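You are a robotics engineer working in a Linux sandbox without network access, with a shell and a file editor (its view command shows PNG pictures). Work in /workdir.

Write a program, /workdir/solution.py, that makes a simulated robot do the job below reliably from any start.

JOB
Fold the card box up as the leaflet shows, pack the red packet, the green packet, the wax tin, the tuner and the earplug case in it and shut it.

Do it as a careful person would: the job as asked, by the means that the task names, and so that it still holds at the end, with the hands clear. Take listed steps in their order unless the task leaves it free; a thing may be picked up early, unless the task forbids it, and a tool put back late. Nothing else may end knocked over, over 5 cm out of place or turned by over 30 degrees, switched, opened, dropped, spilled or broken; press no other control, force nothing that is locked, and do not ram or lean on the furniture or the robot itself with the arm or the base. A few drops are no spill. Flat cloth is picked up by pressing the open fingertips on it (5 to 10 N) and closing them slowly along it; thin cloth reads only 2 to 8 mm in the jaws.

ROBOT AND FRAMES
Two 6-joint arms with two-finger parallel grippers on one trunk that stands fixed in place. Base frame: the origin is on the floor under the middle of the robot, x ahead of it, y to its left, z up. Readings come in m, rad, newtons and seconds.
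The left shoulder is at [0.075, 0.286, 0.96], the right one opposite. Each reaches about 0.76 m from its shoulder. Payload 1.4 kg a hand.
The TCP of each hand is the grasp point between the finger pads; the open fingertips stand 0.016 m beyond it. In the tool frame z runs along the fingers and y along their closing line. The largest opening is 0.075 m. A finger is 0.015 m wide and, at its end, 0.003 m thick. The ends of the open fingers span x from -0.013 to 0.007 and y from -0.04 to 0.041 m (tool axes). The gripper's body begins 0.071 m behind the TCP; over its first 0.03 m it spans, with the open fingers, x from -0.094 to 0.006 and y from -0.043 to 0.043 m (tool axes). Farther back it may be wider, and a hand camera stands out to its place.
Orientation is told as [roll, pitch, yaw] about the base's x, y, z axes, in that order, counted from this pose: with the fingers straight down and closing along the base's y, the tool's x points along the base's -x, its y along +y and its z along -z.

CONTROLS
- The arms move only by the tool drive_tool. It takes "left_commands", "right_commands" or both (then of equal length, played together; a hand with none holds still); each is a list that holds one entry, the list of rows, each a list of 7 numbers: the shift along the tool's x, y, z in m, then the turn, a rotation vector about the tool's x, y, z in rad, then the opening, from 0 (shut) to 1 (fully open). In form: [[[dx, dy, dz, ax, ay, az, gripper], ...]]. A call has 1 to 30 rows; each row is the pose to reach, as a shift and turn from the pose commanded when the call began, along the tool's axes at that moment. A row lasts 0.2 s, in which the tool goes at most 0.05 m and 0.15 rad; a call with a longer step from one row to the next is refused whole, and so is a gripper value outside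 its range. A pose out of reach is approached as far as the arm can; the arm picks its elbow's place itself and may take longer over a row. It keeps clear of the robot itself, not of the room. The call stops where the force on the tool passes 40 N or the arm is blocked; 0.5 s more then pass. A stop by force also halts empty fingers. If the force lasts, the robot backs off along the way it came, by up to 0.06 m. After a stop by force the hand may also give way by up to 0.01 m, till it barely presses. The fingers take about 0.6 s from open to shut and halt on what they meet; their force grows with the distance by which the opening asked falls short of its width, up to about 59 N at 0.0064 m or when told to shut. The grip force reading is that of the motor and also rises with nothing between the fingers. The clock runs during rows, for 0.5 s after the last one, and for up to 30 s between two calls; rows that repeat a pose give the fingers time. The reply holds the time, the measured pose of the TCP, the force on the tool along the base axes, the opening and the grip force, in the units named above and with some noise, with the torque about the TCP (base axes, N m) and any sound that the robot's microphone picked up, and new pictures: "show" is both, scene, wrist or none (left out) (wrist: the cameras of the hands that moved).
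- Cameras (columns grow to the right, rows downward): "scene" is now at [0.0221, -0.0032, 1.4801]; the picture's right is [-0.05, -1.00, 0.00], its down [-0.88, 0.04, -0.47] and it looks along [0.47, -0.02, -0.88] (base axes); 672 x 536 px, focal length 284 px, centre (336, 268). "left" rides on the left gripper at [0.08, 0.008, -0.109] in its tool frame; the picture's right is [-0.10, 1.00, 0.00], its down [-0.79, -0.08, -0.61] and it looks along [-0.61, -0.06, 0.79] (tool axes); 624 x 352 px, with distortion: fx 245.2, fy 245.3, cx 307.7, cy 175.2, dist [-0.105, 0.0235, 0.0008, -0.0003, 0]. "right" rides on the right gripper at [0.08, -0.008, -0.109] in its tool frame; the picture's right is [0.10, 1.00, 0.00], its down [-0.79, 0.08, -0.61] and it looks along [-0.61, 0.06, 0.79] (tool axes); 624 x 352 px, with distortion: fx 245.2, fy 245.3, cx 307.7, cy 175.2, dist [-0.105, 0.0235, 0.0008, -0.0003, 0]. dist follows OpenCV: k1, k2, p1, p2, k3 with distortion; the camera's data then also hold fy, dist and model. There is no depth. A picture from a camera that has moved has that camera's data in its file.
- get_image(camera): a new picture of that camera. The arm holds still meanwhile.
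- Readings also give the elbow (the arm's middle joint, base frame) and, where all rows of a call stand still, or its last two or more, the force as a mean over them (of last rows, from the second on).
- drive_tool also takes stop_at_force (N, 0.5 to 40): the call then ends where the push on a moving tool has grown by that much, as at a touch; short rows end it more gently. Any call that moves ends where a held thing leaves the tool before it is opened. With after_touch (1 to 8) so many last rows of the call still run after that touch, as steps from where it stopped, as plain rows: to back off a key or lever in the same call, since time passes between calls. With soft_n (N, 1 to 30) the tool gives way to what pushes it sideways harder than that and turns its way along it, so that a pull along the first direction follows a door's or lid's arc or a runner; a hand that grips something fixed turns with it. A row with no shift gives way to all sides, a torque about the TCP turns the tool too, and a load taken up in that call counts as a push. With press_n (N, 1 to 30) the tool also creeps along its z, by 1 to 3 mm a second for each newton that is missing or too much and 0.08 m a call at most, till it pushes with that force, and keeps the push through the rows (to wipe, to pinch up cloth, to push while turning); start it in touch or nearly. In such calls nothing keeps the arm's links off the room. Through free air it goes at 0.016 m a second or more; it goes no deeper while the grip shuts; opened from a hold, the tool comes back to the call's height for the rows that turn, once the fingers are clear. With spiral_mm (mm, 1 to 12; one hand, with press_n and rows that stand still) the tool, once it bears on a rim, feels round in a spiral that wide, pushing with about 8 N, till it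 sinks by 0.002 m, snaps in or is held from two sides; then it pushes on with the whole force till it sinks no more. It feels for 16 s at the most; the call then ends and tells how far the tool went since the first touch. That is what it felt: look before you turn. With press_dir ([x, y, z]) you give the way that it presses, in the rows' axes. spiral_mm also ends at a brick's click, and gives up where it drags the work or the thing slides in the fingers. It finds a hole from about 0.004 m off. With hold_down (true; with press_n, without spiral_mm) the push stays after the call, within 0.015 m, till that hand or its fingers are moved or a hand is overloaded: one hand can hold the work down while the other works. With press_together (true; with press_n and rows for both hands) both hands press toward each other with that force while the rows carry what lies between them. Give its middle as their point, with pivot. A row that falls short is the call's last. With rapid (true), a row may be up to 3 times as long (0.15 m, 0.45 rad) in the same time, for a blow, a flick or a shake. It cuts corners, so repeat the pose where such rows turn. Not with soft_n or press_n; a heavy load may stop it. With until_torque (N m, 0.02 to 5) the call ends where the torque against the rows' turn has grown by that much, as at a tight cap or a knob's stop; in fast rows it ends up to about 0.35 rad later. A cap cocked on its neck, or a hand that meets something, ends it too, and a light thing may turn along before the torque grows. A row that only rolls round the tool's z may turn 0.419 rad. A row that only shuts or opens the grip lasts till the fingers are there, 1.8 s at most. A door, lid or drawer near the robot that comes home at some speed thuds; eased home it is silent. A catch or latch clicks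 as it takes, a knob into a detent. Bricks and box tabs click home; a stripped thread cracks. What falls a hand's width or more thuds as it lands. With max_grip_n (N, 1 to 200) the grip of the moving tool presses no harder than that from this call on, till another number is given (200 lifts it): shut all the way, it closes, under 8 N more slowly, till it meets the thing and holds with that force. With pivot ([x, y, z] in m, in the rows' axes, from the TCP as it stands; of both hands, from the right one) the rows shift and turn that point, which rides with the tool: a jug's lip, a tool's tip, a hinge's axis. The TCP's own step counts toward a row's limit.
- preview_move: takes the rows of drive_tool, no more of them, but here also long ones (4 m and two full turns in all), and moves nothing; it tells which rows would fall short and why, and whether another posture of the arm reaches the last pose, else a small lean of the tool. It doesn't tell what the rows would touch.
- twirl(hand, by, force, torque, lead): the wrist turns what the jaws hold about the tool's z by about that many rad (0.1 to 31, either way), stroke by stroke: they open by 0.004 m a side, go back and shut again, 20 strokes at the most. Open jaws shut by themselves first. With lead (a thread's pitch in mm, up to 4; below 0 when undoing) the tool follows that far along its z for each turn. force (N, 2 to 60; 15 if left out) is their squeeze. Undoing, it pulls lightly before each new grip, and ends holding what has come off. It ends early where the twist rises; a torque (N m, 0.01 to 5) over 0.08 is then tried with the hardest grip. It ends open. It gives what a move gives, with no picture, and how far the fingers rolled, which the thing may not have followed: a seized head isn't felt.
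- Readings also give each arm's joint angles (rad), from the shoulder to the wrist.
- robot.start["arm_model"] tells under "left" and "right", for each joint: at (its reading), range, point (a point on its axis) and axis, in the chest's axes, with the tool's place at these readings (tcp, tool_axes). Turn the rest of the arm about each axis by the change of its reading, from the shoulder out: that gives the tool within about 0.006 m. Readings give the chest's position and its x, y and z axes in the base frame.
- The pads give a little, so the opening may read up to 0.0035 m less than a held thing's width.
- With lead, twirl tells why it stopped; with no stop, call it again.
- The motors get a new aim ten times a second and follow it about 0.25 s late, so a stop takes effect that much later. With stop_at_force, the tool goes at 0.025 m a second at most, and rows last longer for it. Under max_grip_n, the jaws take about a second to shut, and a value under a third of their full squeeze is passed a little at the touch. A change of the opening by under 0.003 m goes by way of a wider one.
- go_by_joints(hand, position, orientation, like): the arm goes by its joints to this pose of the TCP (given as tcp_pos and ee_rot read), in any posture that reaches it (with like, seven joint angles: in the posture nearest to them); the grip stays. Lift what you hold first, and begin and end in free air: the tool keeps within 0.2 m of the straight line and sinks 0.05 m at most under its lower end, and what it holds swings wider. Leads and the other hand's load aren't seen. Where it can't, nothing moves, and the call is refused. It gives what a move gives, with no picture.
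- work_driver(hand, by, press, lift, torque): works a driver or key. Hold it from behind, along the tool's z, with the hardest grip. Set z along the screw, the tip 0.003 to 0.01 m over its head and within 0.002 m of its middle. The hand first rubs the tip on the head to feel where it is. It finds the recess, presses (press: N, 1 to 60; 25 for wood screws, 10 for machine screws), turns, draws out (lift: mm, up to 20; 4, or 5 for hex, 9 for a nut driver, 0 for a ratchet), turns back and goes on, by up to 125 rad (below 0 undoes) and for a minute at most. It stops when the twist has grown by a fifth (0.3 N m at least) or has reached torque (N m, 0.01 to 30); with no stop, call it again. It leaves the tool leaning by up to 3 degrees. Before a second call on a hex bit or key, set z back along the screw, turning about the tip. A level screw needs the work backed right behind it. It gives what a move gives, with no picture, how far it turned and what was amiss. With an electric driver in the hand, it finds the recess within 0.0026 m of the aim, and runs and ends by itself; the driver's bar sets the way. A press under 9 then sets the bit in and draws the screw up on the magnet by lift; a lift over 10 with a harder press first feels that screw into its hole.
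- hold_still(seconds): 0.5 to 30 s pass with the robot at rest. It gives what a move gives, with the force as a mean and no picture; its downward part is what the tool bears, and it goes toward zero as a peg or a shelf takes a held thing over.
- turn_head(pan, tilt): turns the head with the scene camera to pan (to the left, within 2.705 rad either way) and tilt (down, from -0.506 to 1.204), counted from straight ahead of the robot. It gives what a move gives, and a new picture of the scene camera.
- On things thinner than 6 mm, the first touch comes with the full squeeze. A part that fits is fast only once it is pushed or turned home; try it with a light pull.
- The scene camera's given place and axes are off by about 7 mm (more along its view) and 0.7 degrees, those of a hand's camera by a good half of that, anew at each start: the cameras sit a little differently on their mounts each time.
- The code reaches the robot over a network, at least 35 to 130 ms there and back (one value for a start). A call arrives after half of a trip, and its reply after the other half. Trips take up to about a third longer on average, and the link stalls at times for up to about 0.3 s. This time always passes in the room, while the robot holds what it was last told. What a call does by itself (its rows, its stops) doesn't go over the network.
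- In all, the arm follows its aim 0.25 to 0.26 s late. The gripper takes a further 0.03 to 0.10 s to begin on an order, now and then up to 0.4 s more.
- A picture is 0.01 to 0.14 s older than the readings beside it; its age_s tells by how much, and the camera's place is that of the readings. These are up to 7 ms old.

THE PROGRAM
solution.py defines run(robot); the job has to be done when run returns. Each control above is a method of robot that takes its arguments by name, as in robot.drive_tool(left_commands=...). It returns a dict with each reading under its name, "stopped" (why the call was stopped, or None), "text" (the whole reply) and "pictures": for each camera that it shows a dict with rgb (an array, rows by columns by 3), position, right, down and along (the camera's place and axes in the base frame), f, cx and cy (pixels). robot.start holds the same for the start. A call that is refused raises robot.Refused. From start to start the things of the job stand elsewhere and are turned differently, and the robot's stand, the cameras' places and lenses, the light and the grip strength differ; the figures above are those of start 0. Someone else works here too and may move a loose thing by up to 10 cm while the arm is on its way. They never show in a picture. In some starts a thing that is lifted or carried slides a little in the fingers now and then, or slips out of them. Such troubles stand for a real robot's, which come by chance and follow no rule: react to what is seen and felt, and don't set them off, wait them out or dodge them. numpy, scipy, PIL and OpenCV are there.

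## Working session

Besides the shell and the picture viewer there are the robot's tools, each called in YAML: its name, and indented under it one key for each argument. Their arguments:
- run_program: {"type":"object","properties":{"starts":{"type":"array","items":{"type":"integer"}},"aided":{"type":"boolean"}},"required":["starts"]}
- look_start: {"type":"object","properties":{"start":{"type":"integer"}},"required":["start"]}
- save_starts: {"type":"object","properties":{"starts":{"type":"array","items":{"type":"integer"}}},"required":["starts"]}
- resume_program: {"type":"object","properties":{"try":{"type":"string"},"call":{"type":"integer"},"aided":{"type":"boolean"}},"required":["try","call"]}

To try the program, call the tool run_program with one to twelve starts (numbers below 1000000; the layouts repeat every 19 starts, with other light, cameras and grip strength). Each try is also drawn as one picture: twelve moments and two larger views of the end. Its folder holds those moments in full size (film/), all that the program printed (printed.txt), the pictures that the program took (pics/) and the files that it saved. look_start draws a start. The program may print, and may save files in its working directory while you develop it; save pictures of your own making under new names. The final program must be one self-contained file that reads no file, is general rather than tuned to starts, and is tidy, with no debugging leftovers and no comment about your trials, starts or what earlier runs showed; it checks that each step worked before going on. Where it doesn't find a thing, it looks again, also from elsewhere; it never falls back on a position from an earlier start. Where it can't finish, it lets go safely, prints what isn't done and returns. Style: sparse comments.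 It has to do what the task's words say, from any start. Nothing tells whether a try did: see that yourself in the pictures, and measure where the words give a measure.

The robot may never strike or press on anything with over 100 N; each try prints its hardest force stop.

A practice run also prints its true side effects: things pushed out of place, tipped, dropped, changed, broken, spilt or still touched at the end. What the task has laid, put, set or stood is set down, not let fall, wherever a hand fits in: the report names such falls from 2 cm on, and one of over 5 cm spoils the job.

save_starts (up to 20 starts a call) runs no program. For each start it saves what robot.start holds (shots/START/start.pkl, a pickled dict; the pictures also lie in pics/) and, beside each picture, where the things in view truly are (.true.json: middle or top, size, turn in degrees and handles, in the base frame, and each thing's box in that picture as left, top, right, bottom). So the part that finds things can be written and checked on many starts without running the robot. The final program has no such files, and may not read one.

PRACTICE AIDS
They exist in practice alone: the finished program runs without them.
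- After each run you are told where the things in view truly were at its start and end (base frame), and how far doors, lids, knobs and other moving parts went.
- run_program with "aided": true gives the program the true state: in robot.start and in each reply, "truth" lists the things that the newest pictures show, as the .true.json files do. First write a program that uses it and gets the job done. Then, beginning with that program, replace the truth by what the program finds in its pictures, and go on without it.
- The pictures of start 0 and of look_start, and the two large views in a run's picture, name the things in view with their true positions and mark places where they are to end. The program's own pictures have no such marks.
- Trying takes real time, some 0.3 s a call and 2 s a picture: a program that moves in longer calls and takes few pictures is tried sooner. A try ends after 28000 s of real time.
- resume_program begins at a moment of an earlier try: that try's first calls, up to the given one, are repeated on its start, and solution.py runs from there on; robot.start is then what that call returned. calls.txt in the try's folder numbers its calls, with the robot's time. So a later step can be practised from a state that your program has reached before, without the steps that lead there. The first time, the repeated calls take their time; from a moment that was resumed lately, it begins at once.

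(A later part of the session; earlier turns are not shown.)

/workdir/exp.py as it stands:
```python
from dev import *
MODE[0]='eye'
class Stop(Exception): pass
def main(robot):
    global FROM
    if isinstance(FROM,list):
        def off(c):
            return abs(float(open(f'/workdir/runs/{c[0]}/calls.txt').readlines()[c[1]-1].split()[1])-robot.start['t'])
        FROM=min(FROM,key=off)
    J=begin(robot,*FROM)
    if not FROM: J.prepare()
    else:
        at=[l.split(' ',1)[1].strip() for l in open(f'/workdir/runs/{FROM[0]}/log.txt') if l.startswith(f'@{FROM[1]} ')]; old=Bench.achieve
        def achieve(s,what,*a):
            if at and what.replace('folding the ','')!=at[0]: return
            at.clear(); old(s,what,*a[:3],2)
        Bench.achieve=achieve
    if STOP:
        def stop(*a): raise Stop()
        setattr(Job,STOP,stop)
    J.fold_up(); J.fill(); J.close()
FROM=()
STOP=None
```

run_program:
  starts: [200,201,202,203,204,205,206,207,208,211]

```text
start 200: the program ran to its end; ended at 1876 s after 761 calls; force stops 5, the hardest at 40 N; side effects: none; picture: runs/098_start200/film.png
truly, at the start (base frame, m): card box middle [0.501, 0.121, 0.721], turned 4.0 degrees; red packet middle [0.498, -0.215, 0.734], turned 45.0 degrees; card box inside top [0.501, 0.122, 0.723], turned 4.0 degrees; green packet middle [0.561, -0.152, 0.734], turned 45.0 degrees; wax tin middle [0.546, -0.266, 0.734], turned 45.0 degrees; tuner middle [0.61, -0.202, 0.734], turned 45.0 degrees; earplug case middle [0.626, -0.282, 0.734], turned 45.0 degrees; card box left front ear middle [0.394, 0.016, 0.721], turned to -0.0 degrees (shut 90.0, open 0.0); card box left side middle [0.387, 0.113, 0.721], turned to 0.0 degrees (shut 90.0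, open 0.0); card box left back ear middle [0.381, 0.206, 0.721], turned to 0.0 degrees (shut 90.0, open 0.0); card box front wall middle [0.507, 0.027, 0.721], turned to -0.0 degrees (shut 90.0, open 0.0); card box wall top middle [0.509, 0.001, 0.721], turned to -0.0 degrees (shut 90.0, open 0.0); card box inner wall middle [0.511, -0.025, 0.721], turned to 0.0 degrees (shut 90.0, open 0.0); card box back wall middle [0.495, 0.215, 0.721], turned to -0.0 degrees (shut 90.0, open 0.0); card box left lid wing middle [0.385, 0.299, 0.721], turned to 0.0 degrees (shut 90.0, open 0.0); card box lid middle [0.489, 0.303, 0.721], turned to 0.0 degrees (shut 90.0, open 0.0)
truly, at the end (base frame, m): card box middle [0.336, 0.129, 0.721], turned -5.0 degrees; card box inside top [0.336, 0.131, 0.723], turned -5.0 degrees; card box wall top middle [0.33, 0.061, 0.766], turned to 92.4 degrees (shut 90.0, open 0.0); card box front wall middle [0.329, 0.058, 0.744], turned to 89.4 degrees (shut 90.0, open 0.0); card box back wall middle [0.342, 0.202, 0.744], turned to 87.4 degrees (shut 90.0, open 0.0); card box inner wall middle [0.33, 0.065, 0.744], turned to 86.7 degrees (shut 90.0, open 0.0); card box lid flap middle [0.33, 0.069, 0.744], turned to 85.0 degrees (shut 90.0, open 0.0); card box left lid wing middle [0.249, 0.142, 0.747], turned to 89.5 degrees (shut 90.0, open 0.0); card box lid middle [0.336, 0.136, 0.764], turned to 94.6 degrees (shut 90.0, open 0.0); card box left side middle [0.244, 0.138, 0.744], turned to 89.7 degrees (shut 90.0, open 0.0); card box right side middle [0.427, 0.121, 0.744], turned to 89.7 degrees (shut 90.0, open 0.0); goods tray middle [0.578, -0.234, 0.726], turned 45.0 degrees
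truly, parts that move: card box left front ear turns from 90 (shut) to 0 (open) degrees: -0 at the start, -5.5 to 127.3 on the way, 89.6 at the end; card box left side turns from 90 (shut) to 0 (open) degrees: 0 at the start, -0.1 to 138.4 on the way, 89.7 at the end; card box left back ear turns from 90 (shut) to 0 (open) degrees: 0 at the start, -5.7 to 160.2 on the way, 90.1 at the end; card box front wall turns from 90 (shut) to 0 (open) degrees: -0 at the start, -0.2 to 94.6 on the way, 89.4 at the end; card box wall top turns from 90 (shut) to 0 (open) degrees: -0 at the start, -0 to 121.2 on the way, 92.4 at the end; card box inner wall turns from 90 (shut) to 0 (open) degrees: 0 at the start, 0 to 109.6 on the way, 86.7 at the end; card box back wall turns from 90 (shut) to 0 (open) degrees: -0 at the start, -1.7 to 90.7 on the way, 87.4 at the end; card box left lid wing turns from 90 (shut) to 0 (open) degrees: 0 at the start, 0 to 150.3 on the way, 89.5 at the end
folding the left side: stopped in row 3 (left hand): the force on the tool passed its limit at 40 N (the readings are from after the stop); the commanded pose is now the measured one
bending the top of the front wall: stopped in row 2 (right hand): the force on the tool passed its limit at 40 N (the readings are from after the stop); the commanded pose is now the measured one
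bending the top of the front wall: stopped in row 2 (right hand): the force on the tool passed its limit at 40 N (the readings are from after the stop); the commanded pose is now the measured one
bending the top of the front wall: stopped in row 2 (right hand): the force on the tool passed its limit at 40 N (the readings are from after the stop); the commanded pose is now the measured one
bending the top of the front wall: stopped in row 2 (right hand): the force on the tool passed its limit at 40 N (the readings are from after the stop); the commanded pose is now the measured one
The box is folded, packed and shut.

start 201: the program ran to its end; ended at 1635 s after 661 calls; force stops 0; side effects: none; picture: runs/098_start201/film.png
truly, at the start (base frame, m): card box middle [0.365, 0.049, 0.721], turned -61.0 degrees; red packet middle [0.339, -0.286, 0.734], turned 88.0 degrees; card box inside top [0.367, 0.05, 0.723], turned -61.0 degrees; green packet middle [0.342, -0.197, 0.734], turned 88.0 degrees; wax tin middle [0.408, -0.291, 0.734], turned 88.0 degrees; tuner middle [0.412, -0.201, 0.734], turned 88.0 degrees; earplug case middle [0.478, -0.249, 0.734], turned 88.0 degrees; card box front wall middle [0.283, 0.003, 0.721], turned to -0.0 degrees (shut 90.0, open 0.0); card box wall top middle [0.26, -0.009, 0.721], turned to -0.0 degrees (shut 90.0, open 0.0); card box inner wall middle [0.238, -0.022, 0.721], turned to 0.0 degrees (shut 90.0, open 0.0); card box left front ear middle [0.225, 0.101, 0.721], turned to -0.0 degrees (shut 90.0, open 0.0); card box right front ear middle [0.337, -0.097, 0.721], turned to -0.0 degrees (shut 90.0, open 0.0); goods tray middle [0.41, -0.246, 0.726], turned 88.0 degrees; card box left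 side middle [0.309, 0.149, 0.721], turned to 0.0 degrees (shut 90.0, open 0.0); card box right side middle [0.421, -0.05, 0.721], turned to 0.0 degrees (shut 90.0, open 0.0); card box back wall middle [0.447, 0.096, 0.721], turned to -0.0 degrees (shut 90.0, open 0.0)
truly, at the end (base frame, m): card box inside top [0.323, 0.125, 0.723], turned -2.0 degrees; goods tray middle [0.41, -0.246, 0.726], turned 88.0 degrees; card box back wall middle [0.326, 0.196, 0.744], turned to 87.3 degrees (shut 90.0, open 0.0); card box wall top middle [0.32, 0.055, 0.767], turned to 89.5 degrees (shut 90.0, open 0.0); card box front wall middle [0.32, 0.052, 0.744], turned to 89.3 degrees (shut 90.0, open 0.0); card box inner wall middle [0.32, 0.059, 0.744], turned to 89.6 degrees (shut 90.0, open 0.0); card box lid flap middle [0.32, 0.064, 0.746], turned to 85.7 degrees (shut 90.0, open 0.0); card box lid middle [0.323, 0.131, 0.765], turned to 93.9 degrees (shut 90.0, open 0.0); card box left lid wing middle [0.236, 0.132, 0.748], turned to 89.8 degrees (shut 90.0, open 0.0); card box left side middle [0.231, 0.128, 0.744], turned to 89.5 degrees (shut 90.0, open 0.0); card box right side middle [0.414, 0.12, 0.744], turned to 89.5 degrees (shut 90.0, open 0.0); orange t-shirt middle [0.648, 0.522, 0.755], its own corners (two of the hem, then the upper outer ends) [[0.653, 0.603, 0.722], [0.671, 0.527, 0.721], [0.55, 0.506, 0.721], [0.721, 0.583, 0.723]], the middle of its top edge [0.595, 0.43, 0.722], 17% lying open
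truly, parts that move: card box front wall turns from 90 (shut) to 0 (open) degrees: -0 at the start, -0.3 to 93.9 on the way, 89.3 at the end; card box wall top turns from 90 (shut) to 0 (open) degrees: -0 at the start, -0 to 107.9 on the way, 89.5 at the end; card box inner wall turns from 90 (shut) to 0 (open) degrees: 0 at the start, 0 to 110.1 on the way, 89.6 at the end; card box left front ear turns from 90 (shut) to 0 (open) degrees: -0 at the start, -6 to 129.1 on the way, 89.6 at the end; card box right front ear turns from 90 (shut) to 0 (open) degrees: -0 at the start, -5.4 to 120.3 on the way, 89.6 at the end; card box left side turns from 90 (shut) to 0 (open) degrees: 0 at the start, 0 to 138.7 on the way, 89.5 at the end; card box right side turns from 90 (shut) to 0 (open) degrees: 0 at the start, -0.1 to 138.3 on the way, 89.5 at the end; card box back wall turns from 90 (shut) to 0 (open) degrees: -0 at the start, -1.4 to 90.7 on the way, 87.3 at the end
The box is folded, packed and shut.

start 202: the program ran to its end; ended at 1454 s after 601 calls; force stops 0; side effects: none; picture: runs/098_start202/film.png
truly, at the start (base frame, m): card box middle [0.393, 0.236, 0.721], turned -80.0 degrees; red packet middle [0.514, -0.126, 0.734], turned -71.0 degrees; card box inside top [0.395, 0.236, 0.723], turned -80.0 degrees; green packet middle [0.543, -0.21, 0.734], turned -71.0 degrees; wax tin middle [0.448, -0.147, 0.734], turned -71.0 degrees; tuner middle [0.476, -0.232, 0.734], turned -71.0 degrees; earplug case middle [0.398, -0.211, 0.734], turned -71.0 degrees; card box right side middle [0.412, 0.124, 0.721], turned to 0.0 degrees (shut 90.0, open 0.0); card box front wall middle [0.3, 0.221, 0.721], turned to -0.0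 degrees (shut 90.0, open 0.0); card box right front ear middle [0.317, 0.108, 0.721], turned to -0.0 degrees (shut 90.0, open 0.0); card box wall top middle [0.275, 0.216, 0.721], turned to -0.0 degrees (shut 90.0, open 0.0); card box right back ear middle [0.504, 0.139, 0.721], turned to 0.0 degrees (shut 90.0, open 0.0); card box back wall middle [0.486, 0.252, 0.721], turned to -0.0 degrees (shut 90.0, open 0.0); card box inner wall middle [0.25, 0.212, 0.721], turned to 0.0 degrees (shut 90.0, open 0.0); card box left side middle [0.374, 0.349, 0.721], turned to 0.0 degrees (shut 90.0, open 0.0); card box left front ear middle [0.279, 0.333, 0.721], turned to -0.0 degrees (shut 90.0, open 0.0)
truly, at the end (base frame, m): card box inside top [0.336, 0.13, 0.723], turned -1.0 degrees; card box wall top middle [0.335, 0.06, 0.766], turned to 91.8 degrees (shut 90.0, open 0.0); goods tray middle [0.462, -0.189, 0.726], turned -71.0 degrees; card box back wall middle [0.337, 0.201, 0.744], turned to 87.3 degrees (shut 90.0, open 0.0); card box front wall middle [0.335, 0.057, 0.744], turned to 89.4 degrees (shut 90.0, open 0.0); card box inner wall middle [0.335, 0.064, 0.744], turned to 87.3 degrees (shut 90.0, open 0.0); card box lid flap middle [0.335, 0.068, 0.744], turned to 85.0 degrees (shut 90.0, open 0.0); card box lid middle [0.336, 0.135, 0.764], turned to 94.6 degrees (shut 90.0, open 0.0); card box left lid wing middle [0.249, 0.134, 0.747], turned to 89.6 degrees (shut 90.0, open 0.0); card box left side middle [0.244, 0.129, 0.744], turned to 89.5 degrees (shut 90.0, open 0.0); card box right side middle [0.428, 0.127, 0.744], turned to 89.5 degrees (shut 90.0, open 0.0)
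truly, parts that move: card box right side turns from 90 (shut) to 0 (open) degrees: 0 at the start, 0 to 138 on the way, 89.5 at the end; card box front wall turns from 90 (shut) to 0 (open) degrees: -0 at the start, -0.2 to 94.5 on the way, 89.4 at the end; card box right front ear turns from 90 (shut) to 0 (open) degrees: -0 at the start, -5 to 120 on the way, 89.6 at the end; card box wall top turns from 90 (shut) to 0 (open) degrees: -0 at the start, -0 to 116.2 on the way, 91.8 at the end; card box right back ear turns from 90 (shut) to 0 (open) degrees: 0 at the start, -5.2 to 143 on the way, 89.4 at the end; card box back wall turns from 90 (shut) to 0 (open) degrees: -0 at the start, -1.8 to 90.6 on the way, 87.3 at the end; card box inner wall turns from 90 (shut) to 0 (open) degrees: 0 at the start, 0 to 110.4 on the way, 87.3 at the end; card box left side turns from 90 (shut) to 0 (open) degrees: 0 at the start, 0 to 138.1 on the way, 89.5 at the end
The box is folded, packed and shut.

start 203: the program ran to its end; ended at 1494 s after 616 calls; force stops 0; side effects: none; picture: runs/098_start203/film.png
truly, at the start (base frame, m): card box middle [0.37, 0.085, 0.721], turned -83.0 degrees; red packet middle [0.399, -0.206, 0.734], turned -14.0 degrees; card box inside top [0.371, 0.085, 0.723], turned -83.0 degrees; green packet middle [0.485, -0.228, 0.734], turned -14.0 degrees; wax tin middle [0.379, -0.273, 0.734], turned -14.0 degrees; tuner middle [0.467, -0.295, 0.734], turned -14.0 degrees; earplug case middle [0.406, -0.35, 0.734], turned -14.0 degrees; card box right front ear middle [0.288, -0.041, 0.721], turned to -0.0 degrees (shut 90.0, open 0.0); card box front wall middle [0.276, 0.073, 0.721], turned to -0.0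 degrees (shut 90.0, open 0.0); card box wall top middle [0.25, 0.07, 0.721], turned to -0.0 degrees (shut 90.0, open 0.0); card box inner wall middle [0.225, 0.066, 0.721], turned to 0.0 degrees (shut 90.0, open 0.0); card box right side middle [0.384, -0.029, 0.721], turned to 0.0 degrees (shut 90.0, open 0.0); card box left front ear middle [0.259, 0.186, 0.721], turned to -0.0 degrees (shut 90.0, open 0.0); card box right back ear middle [0.477, -0.016, 0.721], turned to 0.0 degrees (shut 90.0, open 0.0); goods tray middle [0.423, -0.284, 0.726], turned -14.0 degrees; card box back wall middle [0.463, 0.097, 0.721], turned to -0.0 degrees (shut 90.0, open 0.0)
truly, at the end (base frame, m): card box middle [0.332, 0.121, 0.721], turned 0.0 degrees; card box inside top [0.332, 0.123, 0.723], turned 0.0 degrees; card box wall top middle [0.332, 0.053, 0.766], turned to 90.7 degrees (shut 90.0, open 0.0); goods tray middle [0.423, -0.284, 0.726], turned -14.0 degrees; card box front wall middle [0.332, 0.049, 0.744], turned to 89.3 degrees (shut 90.0, open 0.0); card box inner wall middle [0.332, 0.057, 0.744], turned to 88.4 degrees (shut 90.0, open 0.0); card box back wall middle [0.332, 0.194, 0.744], turned to 87.3 degrees (shut 90.0, open 0.0); card box lid flap middle [0.332, 0.061, 0.745], turned to 85.3 degrees (shut 90.0, open 0.0); card box lid middle [0.332, 0.128, 0.765], turned to 94.2 degrees (shut 90.0, open 0.0); card box left side middle [0.24, 0.122, 0.744], turned to 89.5 degrees (shut 90.0, open 0.0); card box left lid wing middle [0.245, 0.126, 0.748], turned to 89.7 degrees (shut 90.0, open 0.0); card box right side middle [0.424, 0.121, 0.744], turned to 89.5 degrees (shut 90.0, open 0.0); orange t-shirt middle [0.648, 0.522, 0.755], its own corners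 (two of the hem, then the upper outer ends) [[0.653, 0.603, 0.722], [0.671, 0.527, 0.721], [0.549, 0.506, 0.721], [0.721, 0.583, 0.723]], the middle of its top edge [0.595, 0.43, 0.722], 17% lying open
truly, parts that move: card box right front ear turns from 90 (shut) to 0 (open) degrees: -0 at the start, -5.7 to 123.8 on the way, 89.6 at the end; card box front wall turns from 90 (shut) to 0 (open) degrees: -0 at the start, -0.2 to 93.9 on the way, 89.3 at the end; card box wall top turns from 90 (shut) to 0 (open) degrees: -0 at the start, -0 to 115.1 on the way, 90.7 at the end; card box inner wall turns from 90 (shut) to 0 (open) degrees: 0 at the start, 0 to 110.8 on the way, 88.4 at the end; card box right side turns from 90 (shut) to 0 (open) degrees: 0 at the start, -0.1 to 138.5 on the way, 89.5 at the end; card box left front ear turns from 90 (shut) to 0 (open) degrees: -0 at the start, -6.4 to 127.9 on the way, 89.6 at the end; card box right back ear turns from 90 (shut) to 0 (open) degrees: 0 at the start, -5.9 to 148.2 on the way, 89.4 at the end; card box back wall turns from 90 (shut) to 0 (open) degrees: -0 at the start, -1.6 to 90.6 on the way, 87.3 at the end
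The box is folded, packed and shut.

start 204: the program ran to its end; ended at 1732 s after 699 calls; force stops 0; side effects: none; picture: runs/098_start204/film.png
truly, at the start (base frame, m): card box middle [0.35, 0.199, 0.721], turned -63.0 degrees; red packet middle [0.359, -0.051, 0.734], turned -24.0 degrees; card box inside top [0.352, 0.2, 0.723], turned -63.0 degrees; green packet middle [0.44, -0.087, 0.734], turned -24.0 degrees; wax tin middle [0.329, -0.114, 0.734], turned -24.0 degrees; tuner middle [0.411, -0.151, 0.734], turned -24.0 degrees; earplug case middle [0.343, -0.195, 0.734], turned -24.0 degrees; card box right side middle [0.403, 0.098, 0.721], turned to 0.0 degrees (shut 90.0, open 0.0); card box front wall middle [0.267, 0.156, 0.721], turned to -0.0 degrees (shut 90.0, open 0.0); card box back wall middle [0.434, 0.243, 0.721], turned to -0.0 degrees (shut 90.0, open 0.0); card box wall top middle [0.244, 0.144, 0.721], turned to -0.0 degrees (shut 90.0, open 0.0); card box right front ear middle [0.317, 0.054, 0.721], turned to -0.0 degrees (shut 90.0, open 0.0); card box right back ear middle [0.486, 0.141, 0.721], turned to 0.0 degrees (shut 90.0, open 0.0); card box inner wall middle [0.221, 0.132, 0.721], turned to 0.0 degrees (shut 90.0, open 0.0); card box left side middle [0.298, 0.301, 0.721], turned to 0.0 degrees (shut 90.0, open 0.0); card box left front ear middle [0.212, 0.256, 0.721], turned to -0.0 degrees (shut 90.0, open 0.0)
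truly, at the end (base frame, m): card box middle [0.335, 0.123, 0.721], turned -2.0 degrees; card box inside top [0.335, 0.125, 0.723], turned -2.0 degrees; goods tray middle [0.37, -0.133, 0.726], turned -24.0 degrees; card box wall top middle [0.332, 0.054, 0.766], turned to 91.4 degrees (shut 90.0, open 0.0); card box front wall middle [0.332, 0.051, 0.744], turned to 89.4 degrees (shut 90.0, open 0.0); card box inner wall middle [0.333, 0.058, 0.744], turned to 87.7 degrees (shut 90.0, open 0.0); card box back wall middle [0.337, 0.195, 0.744], turned to 87.4 degrees (shut 90.0, open 0.0); card box lid flap middle [0.333, 0.063, 0.743], turned to 84.5 degrees (shut 90.0, open 0.0); card box left side middle [0.243, 0.126, 0.744], turned to 89.7 degrees (shut 90.0, open 0.0); card box lid middle [0.335, 0.13, 0.764], turned to 95.1 degrees (shut 90.0, open 0.0); card box left lid wing middle [0.248, 0.131, 0.747], turned to 89.6 degrees (shut 90.0, open 0.0); card box right side middle [0.426, 0.12, 0.744], turned to 89.7 degrees (shut 90.0, open 0.0); orange t-shirt middle [0.648, 0.622, 0.755], its own corners (two of the hem, then the upper outer ends) [[0.653, 0.702, 0.722], [0.671, 0.627, 0.721], [0.55, 0.605, 0.721], [0.721, 0.682, 0.723]], the middle of its top edge [0.596, 0.53, 0.722], 17% lying open
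truly, parts that move: card box right side turns from 90 (shut) to 0 (open) degrees: 0 at the start, 0 to 138.6 on the way, 89.7 at the end; card box front wall turns from 90 (shut) to 0 (open) degrees: -0 at the start, -0.3 to 94 on the way, 89.4 at the end; card box back wall turns from 90 (shut) to 0 (open) degrees: -0 at the start, -1.6 to 90.6 on the way, 87.4 at the end; card box wall top turns from 90 (shut) to 0 (open) degrees: -0 at the start, -0 to 114.3 on the way, 91.4 at the end; card box right front ear turns from 90 (shut) to 0 (open) degrees: -0 at the start, -5.9 to 122.1 on the way, 89.6 at the end; card box right back ear turns from 90 (shut) to 0 (open) degrees: 0 at the start, -6.1 to 147.9 on the way, 89.4 at the end; card box inner wall turns from 90 (shut) to 0 (open) degrees: 0 at the start, -0.9 to 110.4 on the way, 87.7 at the end; card box left side turns from 90 (shut) to 0 (open) degrees: 0 at the start, 0 to 138.8 on the way, 89.7 at the end
packing the tuner: it is not to be seen
packing the tuner: it is not between the fingers
packing the tuner: it is not to be seen
The box is folded, packed and shut.

start 205: the program ran to its end; ended at 1725 s after 686 calls; force stops 1, the hardest at 40 N; side effects: none; picture: runs/098_start205/film.png
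truly, at the start (base frame, m): card box middle [0.49, 0.204, 0.721], turned -14.0 degrees; red packet middle [0.369, -0.111, 0.734], turned 41.0 degrees; card box inside top [0.491, 0.205, 0.723], turned -14.0 degrees; green packet middle [0.436, -0.053, 0.734], turned 41.0 degrees; wax tin middle [0.413, -0.165, 0.734], turned 41.0 degrees; tuner middle [0.481, -0.107, 0.734], turned 41.0 degrees; earplug case middle [0.491, -0.187, 0.734], turned 41.0 degrees; goods tray middle [0.447, -0.136, 0.726], turned 41.0 degrees; card box left front ear middle [0.356, 0.138, 0.721], turned to -0.0 degrees (shut 90.0, open 0.0); card box left side middle [0.38, 0.232, 0.721], turned to 0.0 degrees (shut 90.0, open 0.0); card box inner wall middle [0.454, 0.063, 0.721], turned to 0.0 degrees (shut 90.0, open 0.0); card box wall top middle [0.46, 0.087, 0.721], turned to -0.0 degrees (shut 90.0, open 0.0); card box front wall middle [0.467, 0.112, 0.721], turned to -0.0 degrees (shut 90.0, open 0.0); card box left back ear middle [0.403, 0.323, 0.721], turned to 0.0 degrees (shut 90.0, open 0.0); card box right front ear middle [0.576, 0.081, 0.721], turned to -0.0 degrees (shut 90.0, open 0.0); card box back wall middle [0.514, 0.295, 0.721], turned to -0.0 degrees (shut 90.0, open 0.0)
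truly, at the end (base frame, m): card box inside top [0.323, 0.126, 0.723], turned -1.0 degrees; goods tray middle [0.447, -0.136, 0.726], turned 41.0 degrees; card box wall top middle [0.321, 0.056, 0.766], turned to 91.5 degrees (shut 90.0, open 0.0); card box front wall middle [0.321, 0.053, 0.744], turned to 89.4 degrees (shut 90.0, open 0.0); card box inner wall middle [0.321, 0.06, 0.744], turned to 87.6 degrees (shut 90.0, open 0.0); card box back wall middle [0.324, 0.197, 0.744], turned to 87.4 degrees (shut 90.0, open 0.0); card box lid flap middle [0.322, 0.065, 0.743], turned to 84.5 degrees (shut 90.0, open 0.0); card box lid middle [0.323, 0.132, 0.764], turned to 95.1 degrees (shut 90.0, open 0.0); card box left side middle [0.231, 0.127, 0.744], turned to 89.6 degrees (shut 90.0, open 0.0); card box left lid wing middle [0.236, 0.132, 0.747], turned to 89.5 degrees (shut 90.0, open 0.0); card box right side middle [0.414, 0.123, 0.744], turned to 89.6 degrees (shut 90.0, open 0.0)
truly, parts that move: card box left front ear turns from 90 (shut) to 0 (open) degrees: -0 at the start, -5.5 to 123.8 on the way, 89.6 at the end; card box left side turns from 90 (shut) to 0 (open) degrees: 0 at the start, -0.1 to 138.4 on the way, 89.6 at the end; card box inner wall turns from 90 (shut) to 0 (open) degrees: 0 at the start, 0 to 111 on the way, 87.6 at the end; card box wall top turns from 90 (shut) to 0 (open) degrees: -0 at the start, -0 to 116.1 on the way, 91.5 at the end; card box front wall turns from 90 (shut) to 0 (open) degrees: -0 at the start, -0.3 to 94.4 on the way, 89.4 at the end; card box left back ear turns from 90 (shut) to 0 (open) degrees: 0 at the start, -5.7 to 162.6 on the way, 89.5 at the end; card box right front ear turns from 90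 (shut) to 0 (open) degrees: -0 at the start, -5.4 to 119.2 on the way, 89.6 at the end; card box back wall turns from 90 (shut) to 0 (open) degrees: -0 at the start, -1.6 to 90.8 on the way, 87.4 at the end
folding the right side: stopped in row 3 (left hand): the force on the tool passed its limit at 40 N (the readings are from after the stop); the commanded pose is now the measured one
The box is folded, packed and shut.

start 206: the program ran to its end; ended at 1587 s after 631 calls; force stops 0; side effects: none; picture: runs/098_start206/film.png
truly, at the start (base frame, m): card box middle [0.463, 0.27, 0.721], turned 9.0 degrees; red packet middle [0.438, -0.123, 0.734], turned 15.0 degrees; card box inside top [0.463, 0.272, 0.723], turned 9.0 degrees; green packet middle [0.524, -0.101, 0.734], turned 15.0 degrees; wax tin middle [0.453, -0.192, 0.734], turned 15.0 degrees; tuner middle [0.54, -0.169, 0.734], turned 15.0 degrees; earplug case middle [0.514, -0.246, 0.734], turned 15.0 degrees; card box left front ear middle [0.365, 0.157, 0.721], turned to -0.0 degrees (shut 90.0, open 0.0); card box left side middle [0.35, 0.252, 0.721], turned to 0.0 degrees (shut 90.0, open 0.0); card box wall top middle [0.481, 0.151, 0.721], turned to -0.0 degrees (shut 90.0, open 0.0); card box inner wall middle [0.485, 0.126, 0.721], turned to 0.0 degrees (shut 90.0, open 0.0); card box front wall middle [0.477, 0.177, 0.721], turned to -0.0 degrees (shut 90.0, open 0.0); card box left back ear middle [0.336, 0.345, 0.721], turned to 0.0 degrees (shut 90.0, open 0.0); card box back wall middle [0.448, 0.363, 0.721], turned to -0.0 degrees (shut 90.0, open 0.0); card box right front ear middle [0.59, 0.192, 0.721], turned to -0.0 degrees (shut 90.0, open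 0.0); card box right side middle [0.576, 0.287, 0.721], turned to 0.0 degrees (shut 90.0, open 0.0)
truly, at the end (base frame, m): card box middle [0.306, 0.124, 0.721], turned -2.0 degrees; card box inside top [0.306, 0.126, 0.723], turned -2.0 degrees; card box back wall middle [0.307, 0.196, 0.744], turned to 87.3 degrees (shut 90.0, open 0.0); card box wall top middle [0.304, 0.055, 0.766], turned to 91.1 degrees (shut 90.0, open 0.0); card box front wall middle [0.304, 0.052, 0.744], turned to 89.3 degrees (shut 90.0, open 0.0); card box inner wall middle [0.304, 0.059, 0.744], turned to 88.0 degrees (shut 90.0, open 0.0); card box lid flap middle [0.304, 0.064, 0.745], turned to 85.4 degrees (shut 90.0, open 0.0); goods tray middle [0.497, -0.18, 0.726], turned 15.0 degrees; card box lid middle [0.306, 0.131, 0.765], turned to 94.2 degrees (shut 90.0, open 0.0); card box left lid wing middle [0.219, 0.131, 0.748], turned to 89.5 degrees (shut 90.0, open 0.0); card box left side middle [0.214, 0.126, 0.744], turned to 89.7 degrees (shut 90.0, open 0.0); card box right side middle [0.397, 0.121, 0.744], turned to 89.7 degrees (shut 90.0, open 0.0)
truly, parts that move: card box left front ear turns from 90 (shut) to 0 (open) degrees: -0 at the start, -5.8 to 123 on the way, 89.6 at the end; card box left side turns from 90 (shut) to 0 (open) degrees: 0 at the start, 0 to 138.6 on the way, 89.7 at the end; card box wall top turns from 90 (shut) to 0 (open) degrees: -0 at the start, -0 to 111.3 on the way, 91.1 at the end; card box inner wall turns from 90 (shut) to 0 (open) degrees: 0 at the start, 0 to 110.8 on the way, 88 at the end; card box front wall turns from 90 (shut) to 0 (open) degrees: -0 at the start, -0.2 to 93.9 on the way, 89.3 at the end; card box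 left back ear turns from 90 (shut) to 0 (open) degrees: 0 at the start, -6 to 158.2 on the way, 89.8 at the end; card box back wall turns from 90 (shut) to 0 (open) degrees: -0 at the start, -1.9 to 90.7 on the way, 87.3 at the end; card box right front ear turns from 90 (shut) to 0 (open) degrees: -0 at the start, -6.2 to 123 on the way, 89.6 at the end
The box is folded, packed and shut.

start 207: the program ran to its end; ended at 1725 s after 675 calls; force stops 0; side effects: none; picture: runs/098_start207/film.png
truly, at the start (base frame, m): card box middle [0.404, 0.243, 0.721], turned 14.0 degrees; red packet middle [0.384, -0.209, 0.734], turned 3.0 degrees; card box inside top [0.404, 0.244, 0.723], turned 14.0 degrees; green packet middle [0.473, -0.204, 0.734], turned 3.0 degrees; wax tin middle [0.386, -0.279, 0.734], turned 3.0 degrees; tuner middle [0.476, -0.274, 0.734], turned 3.0 degrees; earplug case middle [0.435, -0.344, 0.734], turned 3.0 degrees; card box left front ear middle [0.317, 0.122, 0.721], turned to -0.0 degrees (shut 90.0, open 0.0); goods tray middle [0.431, -0.276, 0.726], turned 3.0 degrees; card box inner wall middle [0.439, 0.101, 0.721], turned to 0.0 degrees (shut 90.0, open 0.0); card box left side middle [0.293, 0.215, 0.721], turned to 0.0 degrees (shut 90.0, open 0.0); card box wall top middle [0.433, 0.126, 0.721], turned to -0.0 degrees (shut 90.0, open 0.0); card box front wall middle [0.427, 0.151, 0.721], turned to -0.0 degrees (shut 90.0, open 0.0); card box left back ear middle [0.271, 0.306, 0.721], turned to 0.0 degrees (shut 90.0, open 0.0); card box right front ear middle [0.538, 0.176, 0.721], turned to -0.0 degrees (shut 90.0, open 0.0); card box back wall middle [0.382, 0.334, 0.721], turned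 to -0.0 degrees (shut 90.0, open 0.0)
truly, at the end (base frame, m): card box middle [0.316, 0.127, 0.721], turned -1.0 degrees; card box inside top [0.317, 0.128, 0.723], turned -1.0 degrees; card box wall top middle [0.315, 0.058, 0.766], turned to 91.4 degrees (shut 90.0, open 0.0); card box front wall middle [0.315, 0.055, 0.744], turned to 89.4 degrees (shut 90.0, open 0.0); card box inner wall middle [0.315, 0.062, 0.744], turned to 87.7 degrees (shut 90.0, open 0.0); card box lid flap middle [0.315, 0.067, 0.744], turned to 85.0 degrees (shut 90.0, open 0.0); goods tray middle [0.431, -0.276, 0.726], turned 3.0 degrees; card box back wall middle [0.318, 0.199, 0.744], turned to 87.3 degrees (shut 90.0, open 0.0); card box lid middle [0.317, 0.134, 0.764], turned to 94.6 degrees (shut 90.0, open 0.0); card box left side middle [0.225, 0.129, 0.744], turned to 89.5 degrees (shut 90.0, open 0.0); card box left lid wing middle [0.23, 0.134, 0.747], turned to 89.7 degrees (shut 90.0, open 0.0); card box right side middle [0.408, 0.124, 0.744], turned to 89.5 degrees (shut 90.0, open 0.0); orange t-shirt middle [0.648, 0.572, 0.755], its own corners (two of the hem, then the upper outer ends) [[0.653, 0.652, 0.722], [0.671, 0.577, 0.721], [0.55, 0.555, 0.721], [0.721, 0.632, 0.723]], the middle of its top edge [0.596, 0.48, 0.722], 17% lying open
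truly, parts that move: card box left front ear turns from 90 (shut) to 0 (open) degrees: -0 at the start, -6.4 to 126.9 on the way, 89.6 at the end; card box inner wall turns from 90 (shut) to 0 (open) degrees: 0 at the start, 0 to 109.8 on the way, 87.7 at the end; card box left side turns from 90 (shut) to 0 (open) degrees: 0 at the start, 0 to 138.9 on the way, 89.5 at the end; card box wall top turns from 90 (shut) to 0 (open) degrees: -0 at the start, -0 to 111.9 on the way, 91.4 at the end; card box front wall turns from 90 (shut) to 0 (open) degrees: -0 at the start, -0.2 to 94.1 on the way, 89.4 at the end; card box left back ear turns from 90 (shut) to 0 (open) degrees: 0 at the start, -6.6 to 165.3 on the way, 89.4 at the end; card box right front ear turns from 90 (shut) to 0 (open) degrees: -0 at the start, -5.3 to 120 on the way, 89.6 at the end; card box back wall turns from 90 (shut) to 0 (open) degrees: -0 at the start, -1.4 to 90.7 on the way, 87.3 at the end
The box is folded, packed and shut.

start 208: the program ran to its end; ended at 1614 s after 642 calls; force stops 0; side effects: none; picture: runs/098_start208/film.png
truly, at the start (base frame, m): card box middle [0.393, 0.095, 0.721], turned -110.0 degrees; red packet middle [0.432, -0.2, 0.734], turned -105.0 degrees; card box inside top [0.394, 0.094, 0.723], turned -110.0 degrees; green packet middle [0.409, -0.286, 0.734], turned -105.0 degrees; wax tin middle [0.365, -0.18, 0.734], turned -105.0 degrees; tuner middle [0.342, -0.267, 0.734], turned -105.0 degrees; earplug case middle [0.288, -0.206, 0.734], turned -105.0 degrees; card box right front ear middle [0.263, 0.02, 0.721], turned to -0.0 degrees (shut 90.0, open 0.0); card box right side middle [0.354, -0.013, 0.721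], turned to 0.0 degrees (shut 90.0, open 0.0); card box front wall middle [0.304, 0.127, 0.721], turned to -0.0 degrees (shut 90.0, open 0.0); card box wall top middle [0.28, 0.135, 0.721], turned to -0.0 degrees (shut 90.0, open 0.0); card box inner wall middle [0.256, 0.144, 0.721], turned to 0.0 degrees (shut 90.0, open 0.0); goods tray middle [0.353, -0.223, 0.726], turned -105.0 degrees; card box right back ear middle [0.442, -0.044, 0.721], turned to 0.0 degrees (shut 90.0, open 0.0); card box back wall middle [0.481, 0.063, 0.721], turned to -0.0 degrees (shut 90.0, open 0.0); card box left front ear middle [0.34, 0.235, 0.721], turned to -0.0 degrees (shut 90.0, open 0.0)
truly, at the end (base frame, m): card box middle [0.325, 0.129, 0.721], turned -1.0 degrees; card box inside top [0.325, 0.131, 0.723], turned -1.0 degrees; goods tray middle [0.353, -0.223, 0.726], turned -105.0 degrees; card box wall top middle [0.324, 0.06, 0.766], turned to 90.8 degrees (shut 90.0, open 0.0); card box back wall middle [0.326, 0.202, 0.744], turned to 87.3 degrees (shut 90.0, open 0.0); card box front wall middle [0.324, 0.057, 0.744], turned to 89.3 degrees (shut 90.0, open 0.0); card box inner wall middle [0.324, 0.064, 0.744], turned to 88.3 degrees (shut 90.0, open 0.0); card box lid flap middle [0.324, 0.069, 0.744], turned to 85.1 degrees (shut 90.0, open 0.0); card box lid middle [0.325, 0.136, 0.764], turned to 94.5 degrees (shut 90.0, open 0.0); card box left lid wing middle [0.238, 0.135, 0.747], turned to 89.8 degrees (shut 90.0, open 0.0); card box left side middle [0.233, 0.13, 0.744], turned to 89.6 degrees (shut 90.0, open 0.0); card box right side middle [0.417, 0.128, 0.744], turned to 89.6 degrees (shut 90.0, open 0.0); orange t-shirt middle [0.648, 0.472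, 0.755], its own corners (two of the hem, then the upper outer ends) [[0.653, 0.552, 0.722], [0.671, 0.477, 0.721], [0.549, 0.455, 0.721], [0.721, 0.532, 0.723]], the middle of its top edge [0.596, 0.38, 0.722], 17% lying open
truly, parts that move: card box right front ear turns from 90 (shut) to 0 (open) degrees: -0 at the start, -6.6 to 124.8 on the way, 89.6 at the end; card box right side turns from 90 (shut) to 0 (open) degrees: 0 at the start, -0.1 to 139 on the way, 89.6 at the end; card box front wall turns from 90 (shut) to 0 (open) degrees: -0 at the start, -0.2 to 94.8 on the way, 89.3 at the end; card box wall top turns from 90 (shut) to 0 (open) degrees: -0 at the start, -0 to 115.1 on the way, 90.8 at the end; card box inner wall turns from 90 (shut) to 0 (open) degrees: 0 at the start, 0 to 105.9 on the way, 88.3 at the end; card box right back ear turns from 90 (shut) to 0 (open) degrees: 0 at the start, -6.8 to 150.4 on the way, 89.5 at the end; card box back wall turns from 90 (shut) to 0 (open) degrees: -0 at the start, -0.6 to 90.7 on the way, 87.3 at the end; card box left front ear turns from 90 (shut) to 0 (open) degrees: -0 at the start, -6.5 to 131 on the way, 89.6 at the end
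The box is folded, packed and shut.

start 211: the program ran to its end; ended at 691 s after 311 calls; force stops 0; side effects: none; picture: runs/098_start211/film.png
truly, at the start (base frame, m): card box middle [0.442, 0.12, 0.721], turned -112.0 degrees; red packet middle [0.474, -0.256, 0.734], turned 98.0 degrees; card box inside top [0.444, 0.119, 0.723], turned -112.0 degrees; green packet middle [0.461, -0.168, 0.734], turned 98.0 degrees; wax tin middle [0.544, -0.248, 0.734], turned 98.0 degrees; tuner middle [0.53, -0.159, 0.734], turned 98.0 degrees; earplug case middle [0.604, -0.193, 0.734], turned 98.0 degrees; card box right front ear middle [0.311, 0.049, 0.721], turned to -0.0 degrees (shut 90.0, open 0.0); card box right side middle [0.401, 0.014, 0.721], turned to 0.0 degrees (shut 90.0, open 0.0); card box front wall middle [0.355, 0.154, 0.721], turned to -0.0 degrees (shut 90.0, open 0.0); card box wall top middle [0.331, 0.164, 0.721], turned to -0.0 degrees (shut 90.0, open 0.0); card box inner wall middle [0.307, 0.173, 0.721], turned to 0.0 degrees (shut 90.0, open 0.0); card box right back ear middle [0.488, -0.02, 0.721], turned to 0.0 degrees (shut 90.0, open 0.0); goods tray middle [0.537, -0.203, 0.726], turned 98.0 degrees; card box back wall middle [0.53, 0.085, 0.721], turned to -0.0 degrees (shut 90.0, open 0.0); card box left front ear middle [0.394, 0.261, 0.721], turned to -0.0 degrees (shut 90.0, open 0.0)
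truly, at the end (base frame, m): card box middle [0.321, 0.205, 0.722], turned 9.0 degrees; red packet middle [0.474, -0.256, 0.734], turned 98.0 degrees; card box inside top [0.32, 0.206, 0.723], turned 9.0 degrees; green packet middle [0.461, -0.168, 0.734], turned 98.0 degrees; wax tin middle [0.544, -0.248, 0.734], turned 98.0 degrees; tuner middle [0.53, -0.159, 0.734], turned 98.0 degrees; earplug case middle [0.604, -0.193, 0.734], turned 98.0 degrees; card box lid middle [0.291, 0.385, 0.721], turned to 0.0 degrees (shut 90.0, open 0.0); card box lid flap middle [0.277, 0.469, 0.721], turned to 0.0 degrees (shut 90.0, open 0.0); card box right lid wing middle [0.393, 0.405, 0.722], turned to 0.9 degrees (shut 90.0, open 0.0); card box left lid wing middle [0.188, 0.371, 0.722], turned to 0.5 degrees (shut 90.0, open 0.0); card box back wall middle [0.305, 0.298, 0.722], turned to -0.0 degrees (shut 90.0, open 0.0); card box right back ear middle [0.402, 0.313, 0.743], turned to -0.9 degrees (shut 90.0, open 0.0); card box left back ear middle [0.208, 0.281, 0.743], turned to -0.8 degrees (shut 90.0, open 0.0); card box right side middle [0.418, 0.221, 0.743], turned to 72.8 degrees (shut 90.0, open 0.0); card box left side middle [0.224, 0.189, 0.743], turned to 72.7 degrees (shut 90.0, open 0.0)
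truly, parts that move: card box right front ear turns from 90 (shut) to 0 (open) degrees: -0 at the start, -5.1 to 128.1 on the way, 75.1 at the end; card box right side turns from 90 (shut) to 0 (open) degrees: 0 at the start, -0.1 to 138.1 on the way, 72.8 at the end; card box front wall turns from 90 (shut) to 0 (open) degrees: -0 at the start, -0.1 to 0.4 on the way, -0 at the end; card box wall top turns from 90 (shut) to 0 (open) degrees: -0 at the start, -0 to 1.6 on the way, 1.4 at the end; card box inner wall turns from 90 (shut) to 0 (open) degrees: 0 at the start, 0 to 0.5 on the way, 0.5 at the end; card box right back ear turns from 90 (shut) to 0 (open) degrees: 0 at the start, -5.3 to 0.4 on the way, -0.9 at the end; card box back wall turns from 90 (shut) to 0 (open) degrees: -0 at the start, -0.3 to 1.6 on the way, -0 at the end; card box left front ear turns from 90 (shut) to 0 (open) degrees: -0 at the start, -5.7 to 132.7 on the way, 78.4 at the end
folding the right side: the card is not between the fingers
folding the right side: the card is not between the fingers
folding the right side: the card is not between the fingers
folding the right side: the card is not between the fingers
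folding the right side: the card is not between the fingers
folding the right side: the card is not between the fingers
folding the right side: the card is not between the fingers
folding the right side: the card is not between the fingers
bending the top of the front wall: the left hand cannot reach
bending the top of the front wall: the left hand cannot reach
bending the top of the front wall: the left hand cannot reach
bending the top of the front wall: the left hand cannot reach
bending the top of the front wall: the left hand cannot reach
bending the top of the front wall: the left hand cannot reach
bending the top of the front wall: the left hand cannot reach
bending the top of the front wall: the left hand cannot reach
bending the top of the front wall: the left hand cannot reach
bending the top of the front wall: the left hand cannot reach
bending the top of the front wall: the left hand cannot reach
bending the top of the front wall: the left hand cannot reach
Gave up at: bending the top of the front wall. Not done: folding the box up, packing, shutting.
```

```bash
cd /workdir && cp solution.py good/v3.py; cp stub.py solution.py; sed -i "s/^STOP=None/STOP='roll_front'/" exp.py; cat stub.py; grep -n -i "stop" runs/098_start200/calls.txt | head; sed -n 225,260p runs/098_start200/calls.txt
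```

```text
import sys, time
sys.path.insert(0,'/workdir')
import dev, exp
def run(robot):
    spy=dev.Spy(robot)
    try: exp.main(spy)
    except Exception as e: dev.note('ERR',dev.trace(e),repr(e))
    dev.note('END',spy.n,'calls',round(time.time()-dev.T0),'s wall',round(time.process_time()),'s cpu')
225 563.1 s drive_tool
226 563.9 s go_by_joints
227 567.5 s drive_tool
228 568.3 s go_by_joints
229 568.4 s get_image
230 568.5 s get_image
231 568.6 s get_image
232 573.2 s drive_tool
233 575.0 s drive_tool
234 579.0 s drive_tool
235 580.0 s drive_tool
236 581.1 s drive_tool
237 582.7 s drive_tool
238 583.9 s drive_tool
239 585.3 s drive_tool
240 586.7 s drive_tool
241 587.9 s drive_tool
242 589.3 s drive_tool
243 593.3 s drive_tool
244 594.1 s go_by_joints
245 597.8 s drive_tool
246 598.6 s go_by_joints
247 598.7 s get_image
248 598.8 s get_image
249 598.9 s get_image
250 603.2 s drive_tool
251 605.2 s drive_tool
252 609.2 s drive_tool
253 610.6 s drive_tool
254 612.2 s drive_tool
255 613.4 s drive_tool
256 614.8 s drive_tool
257 616.2 s drive_tool
258 617.4 s drive_tool
259 618.8 s drive_tool
260 622.8 s drive_tool
```

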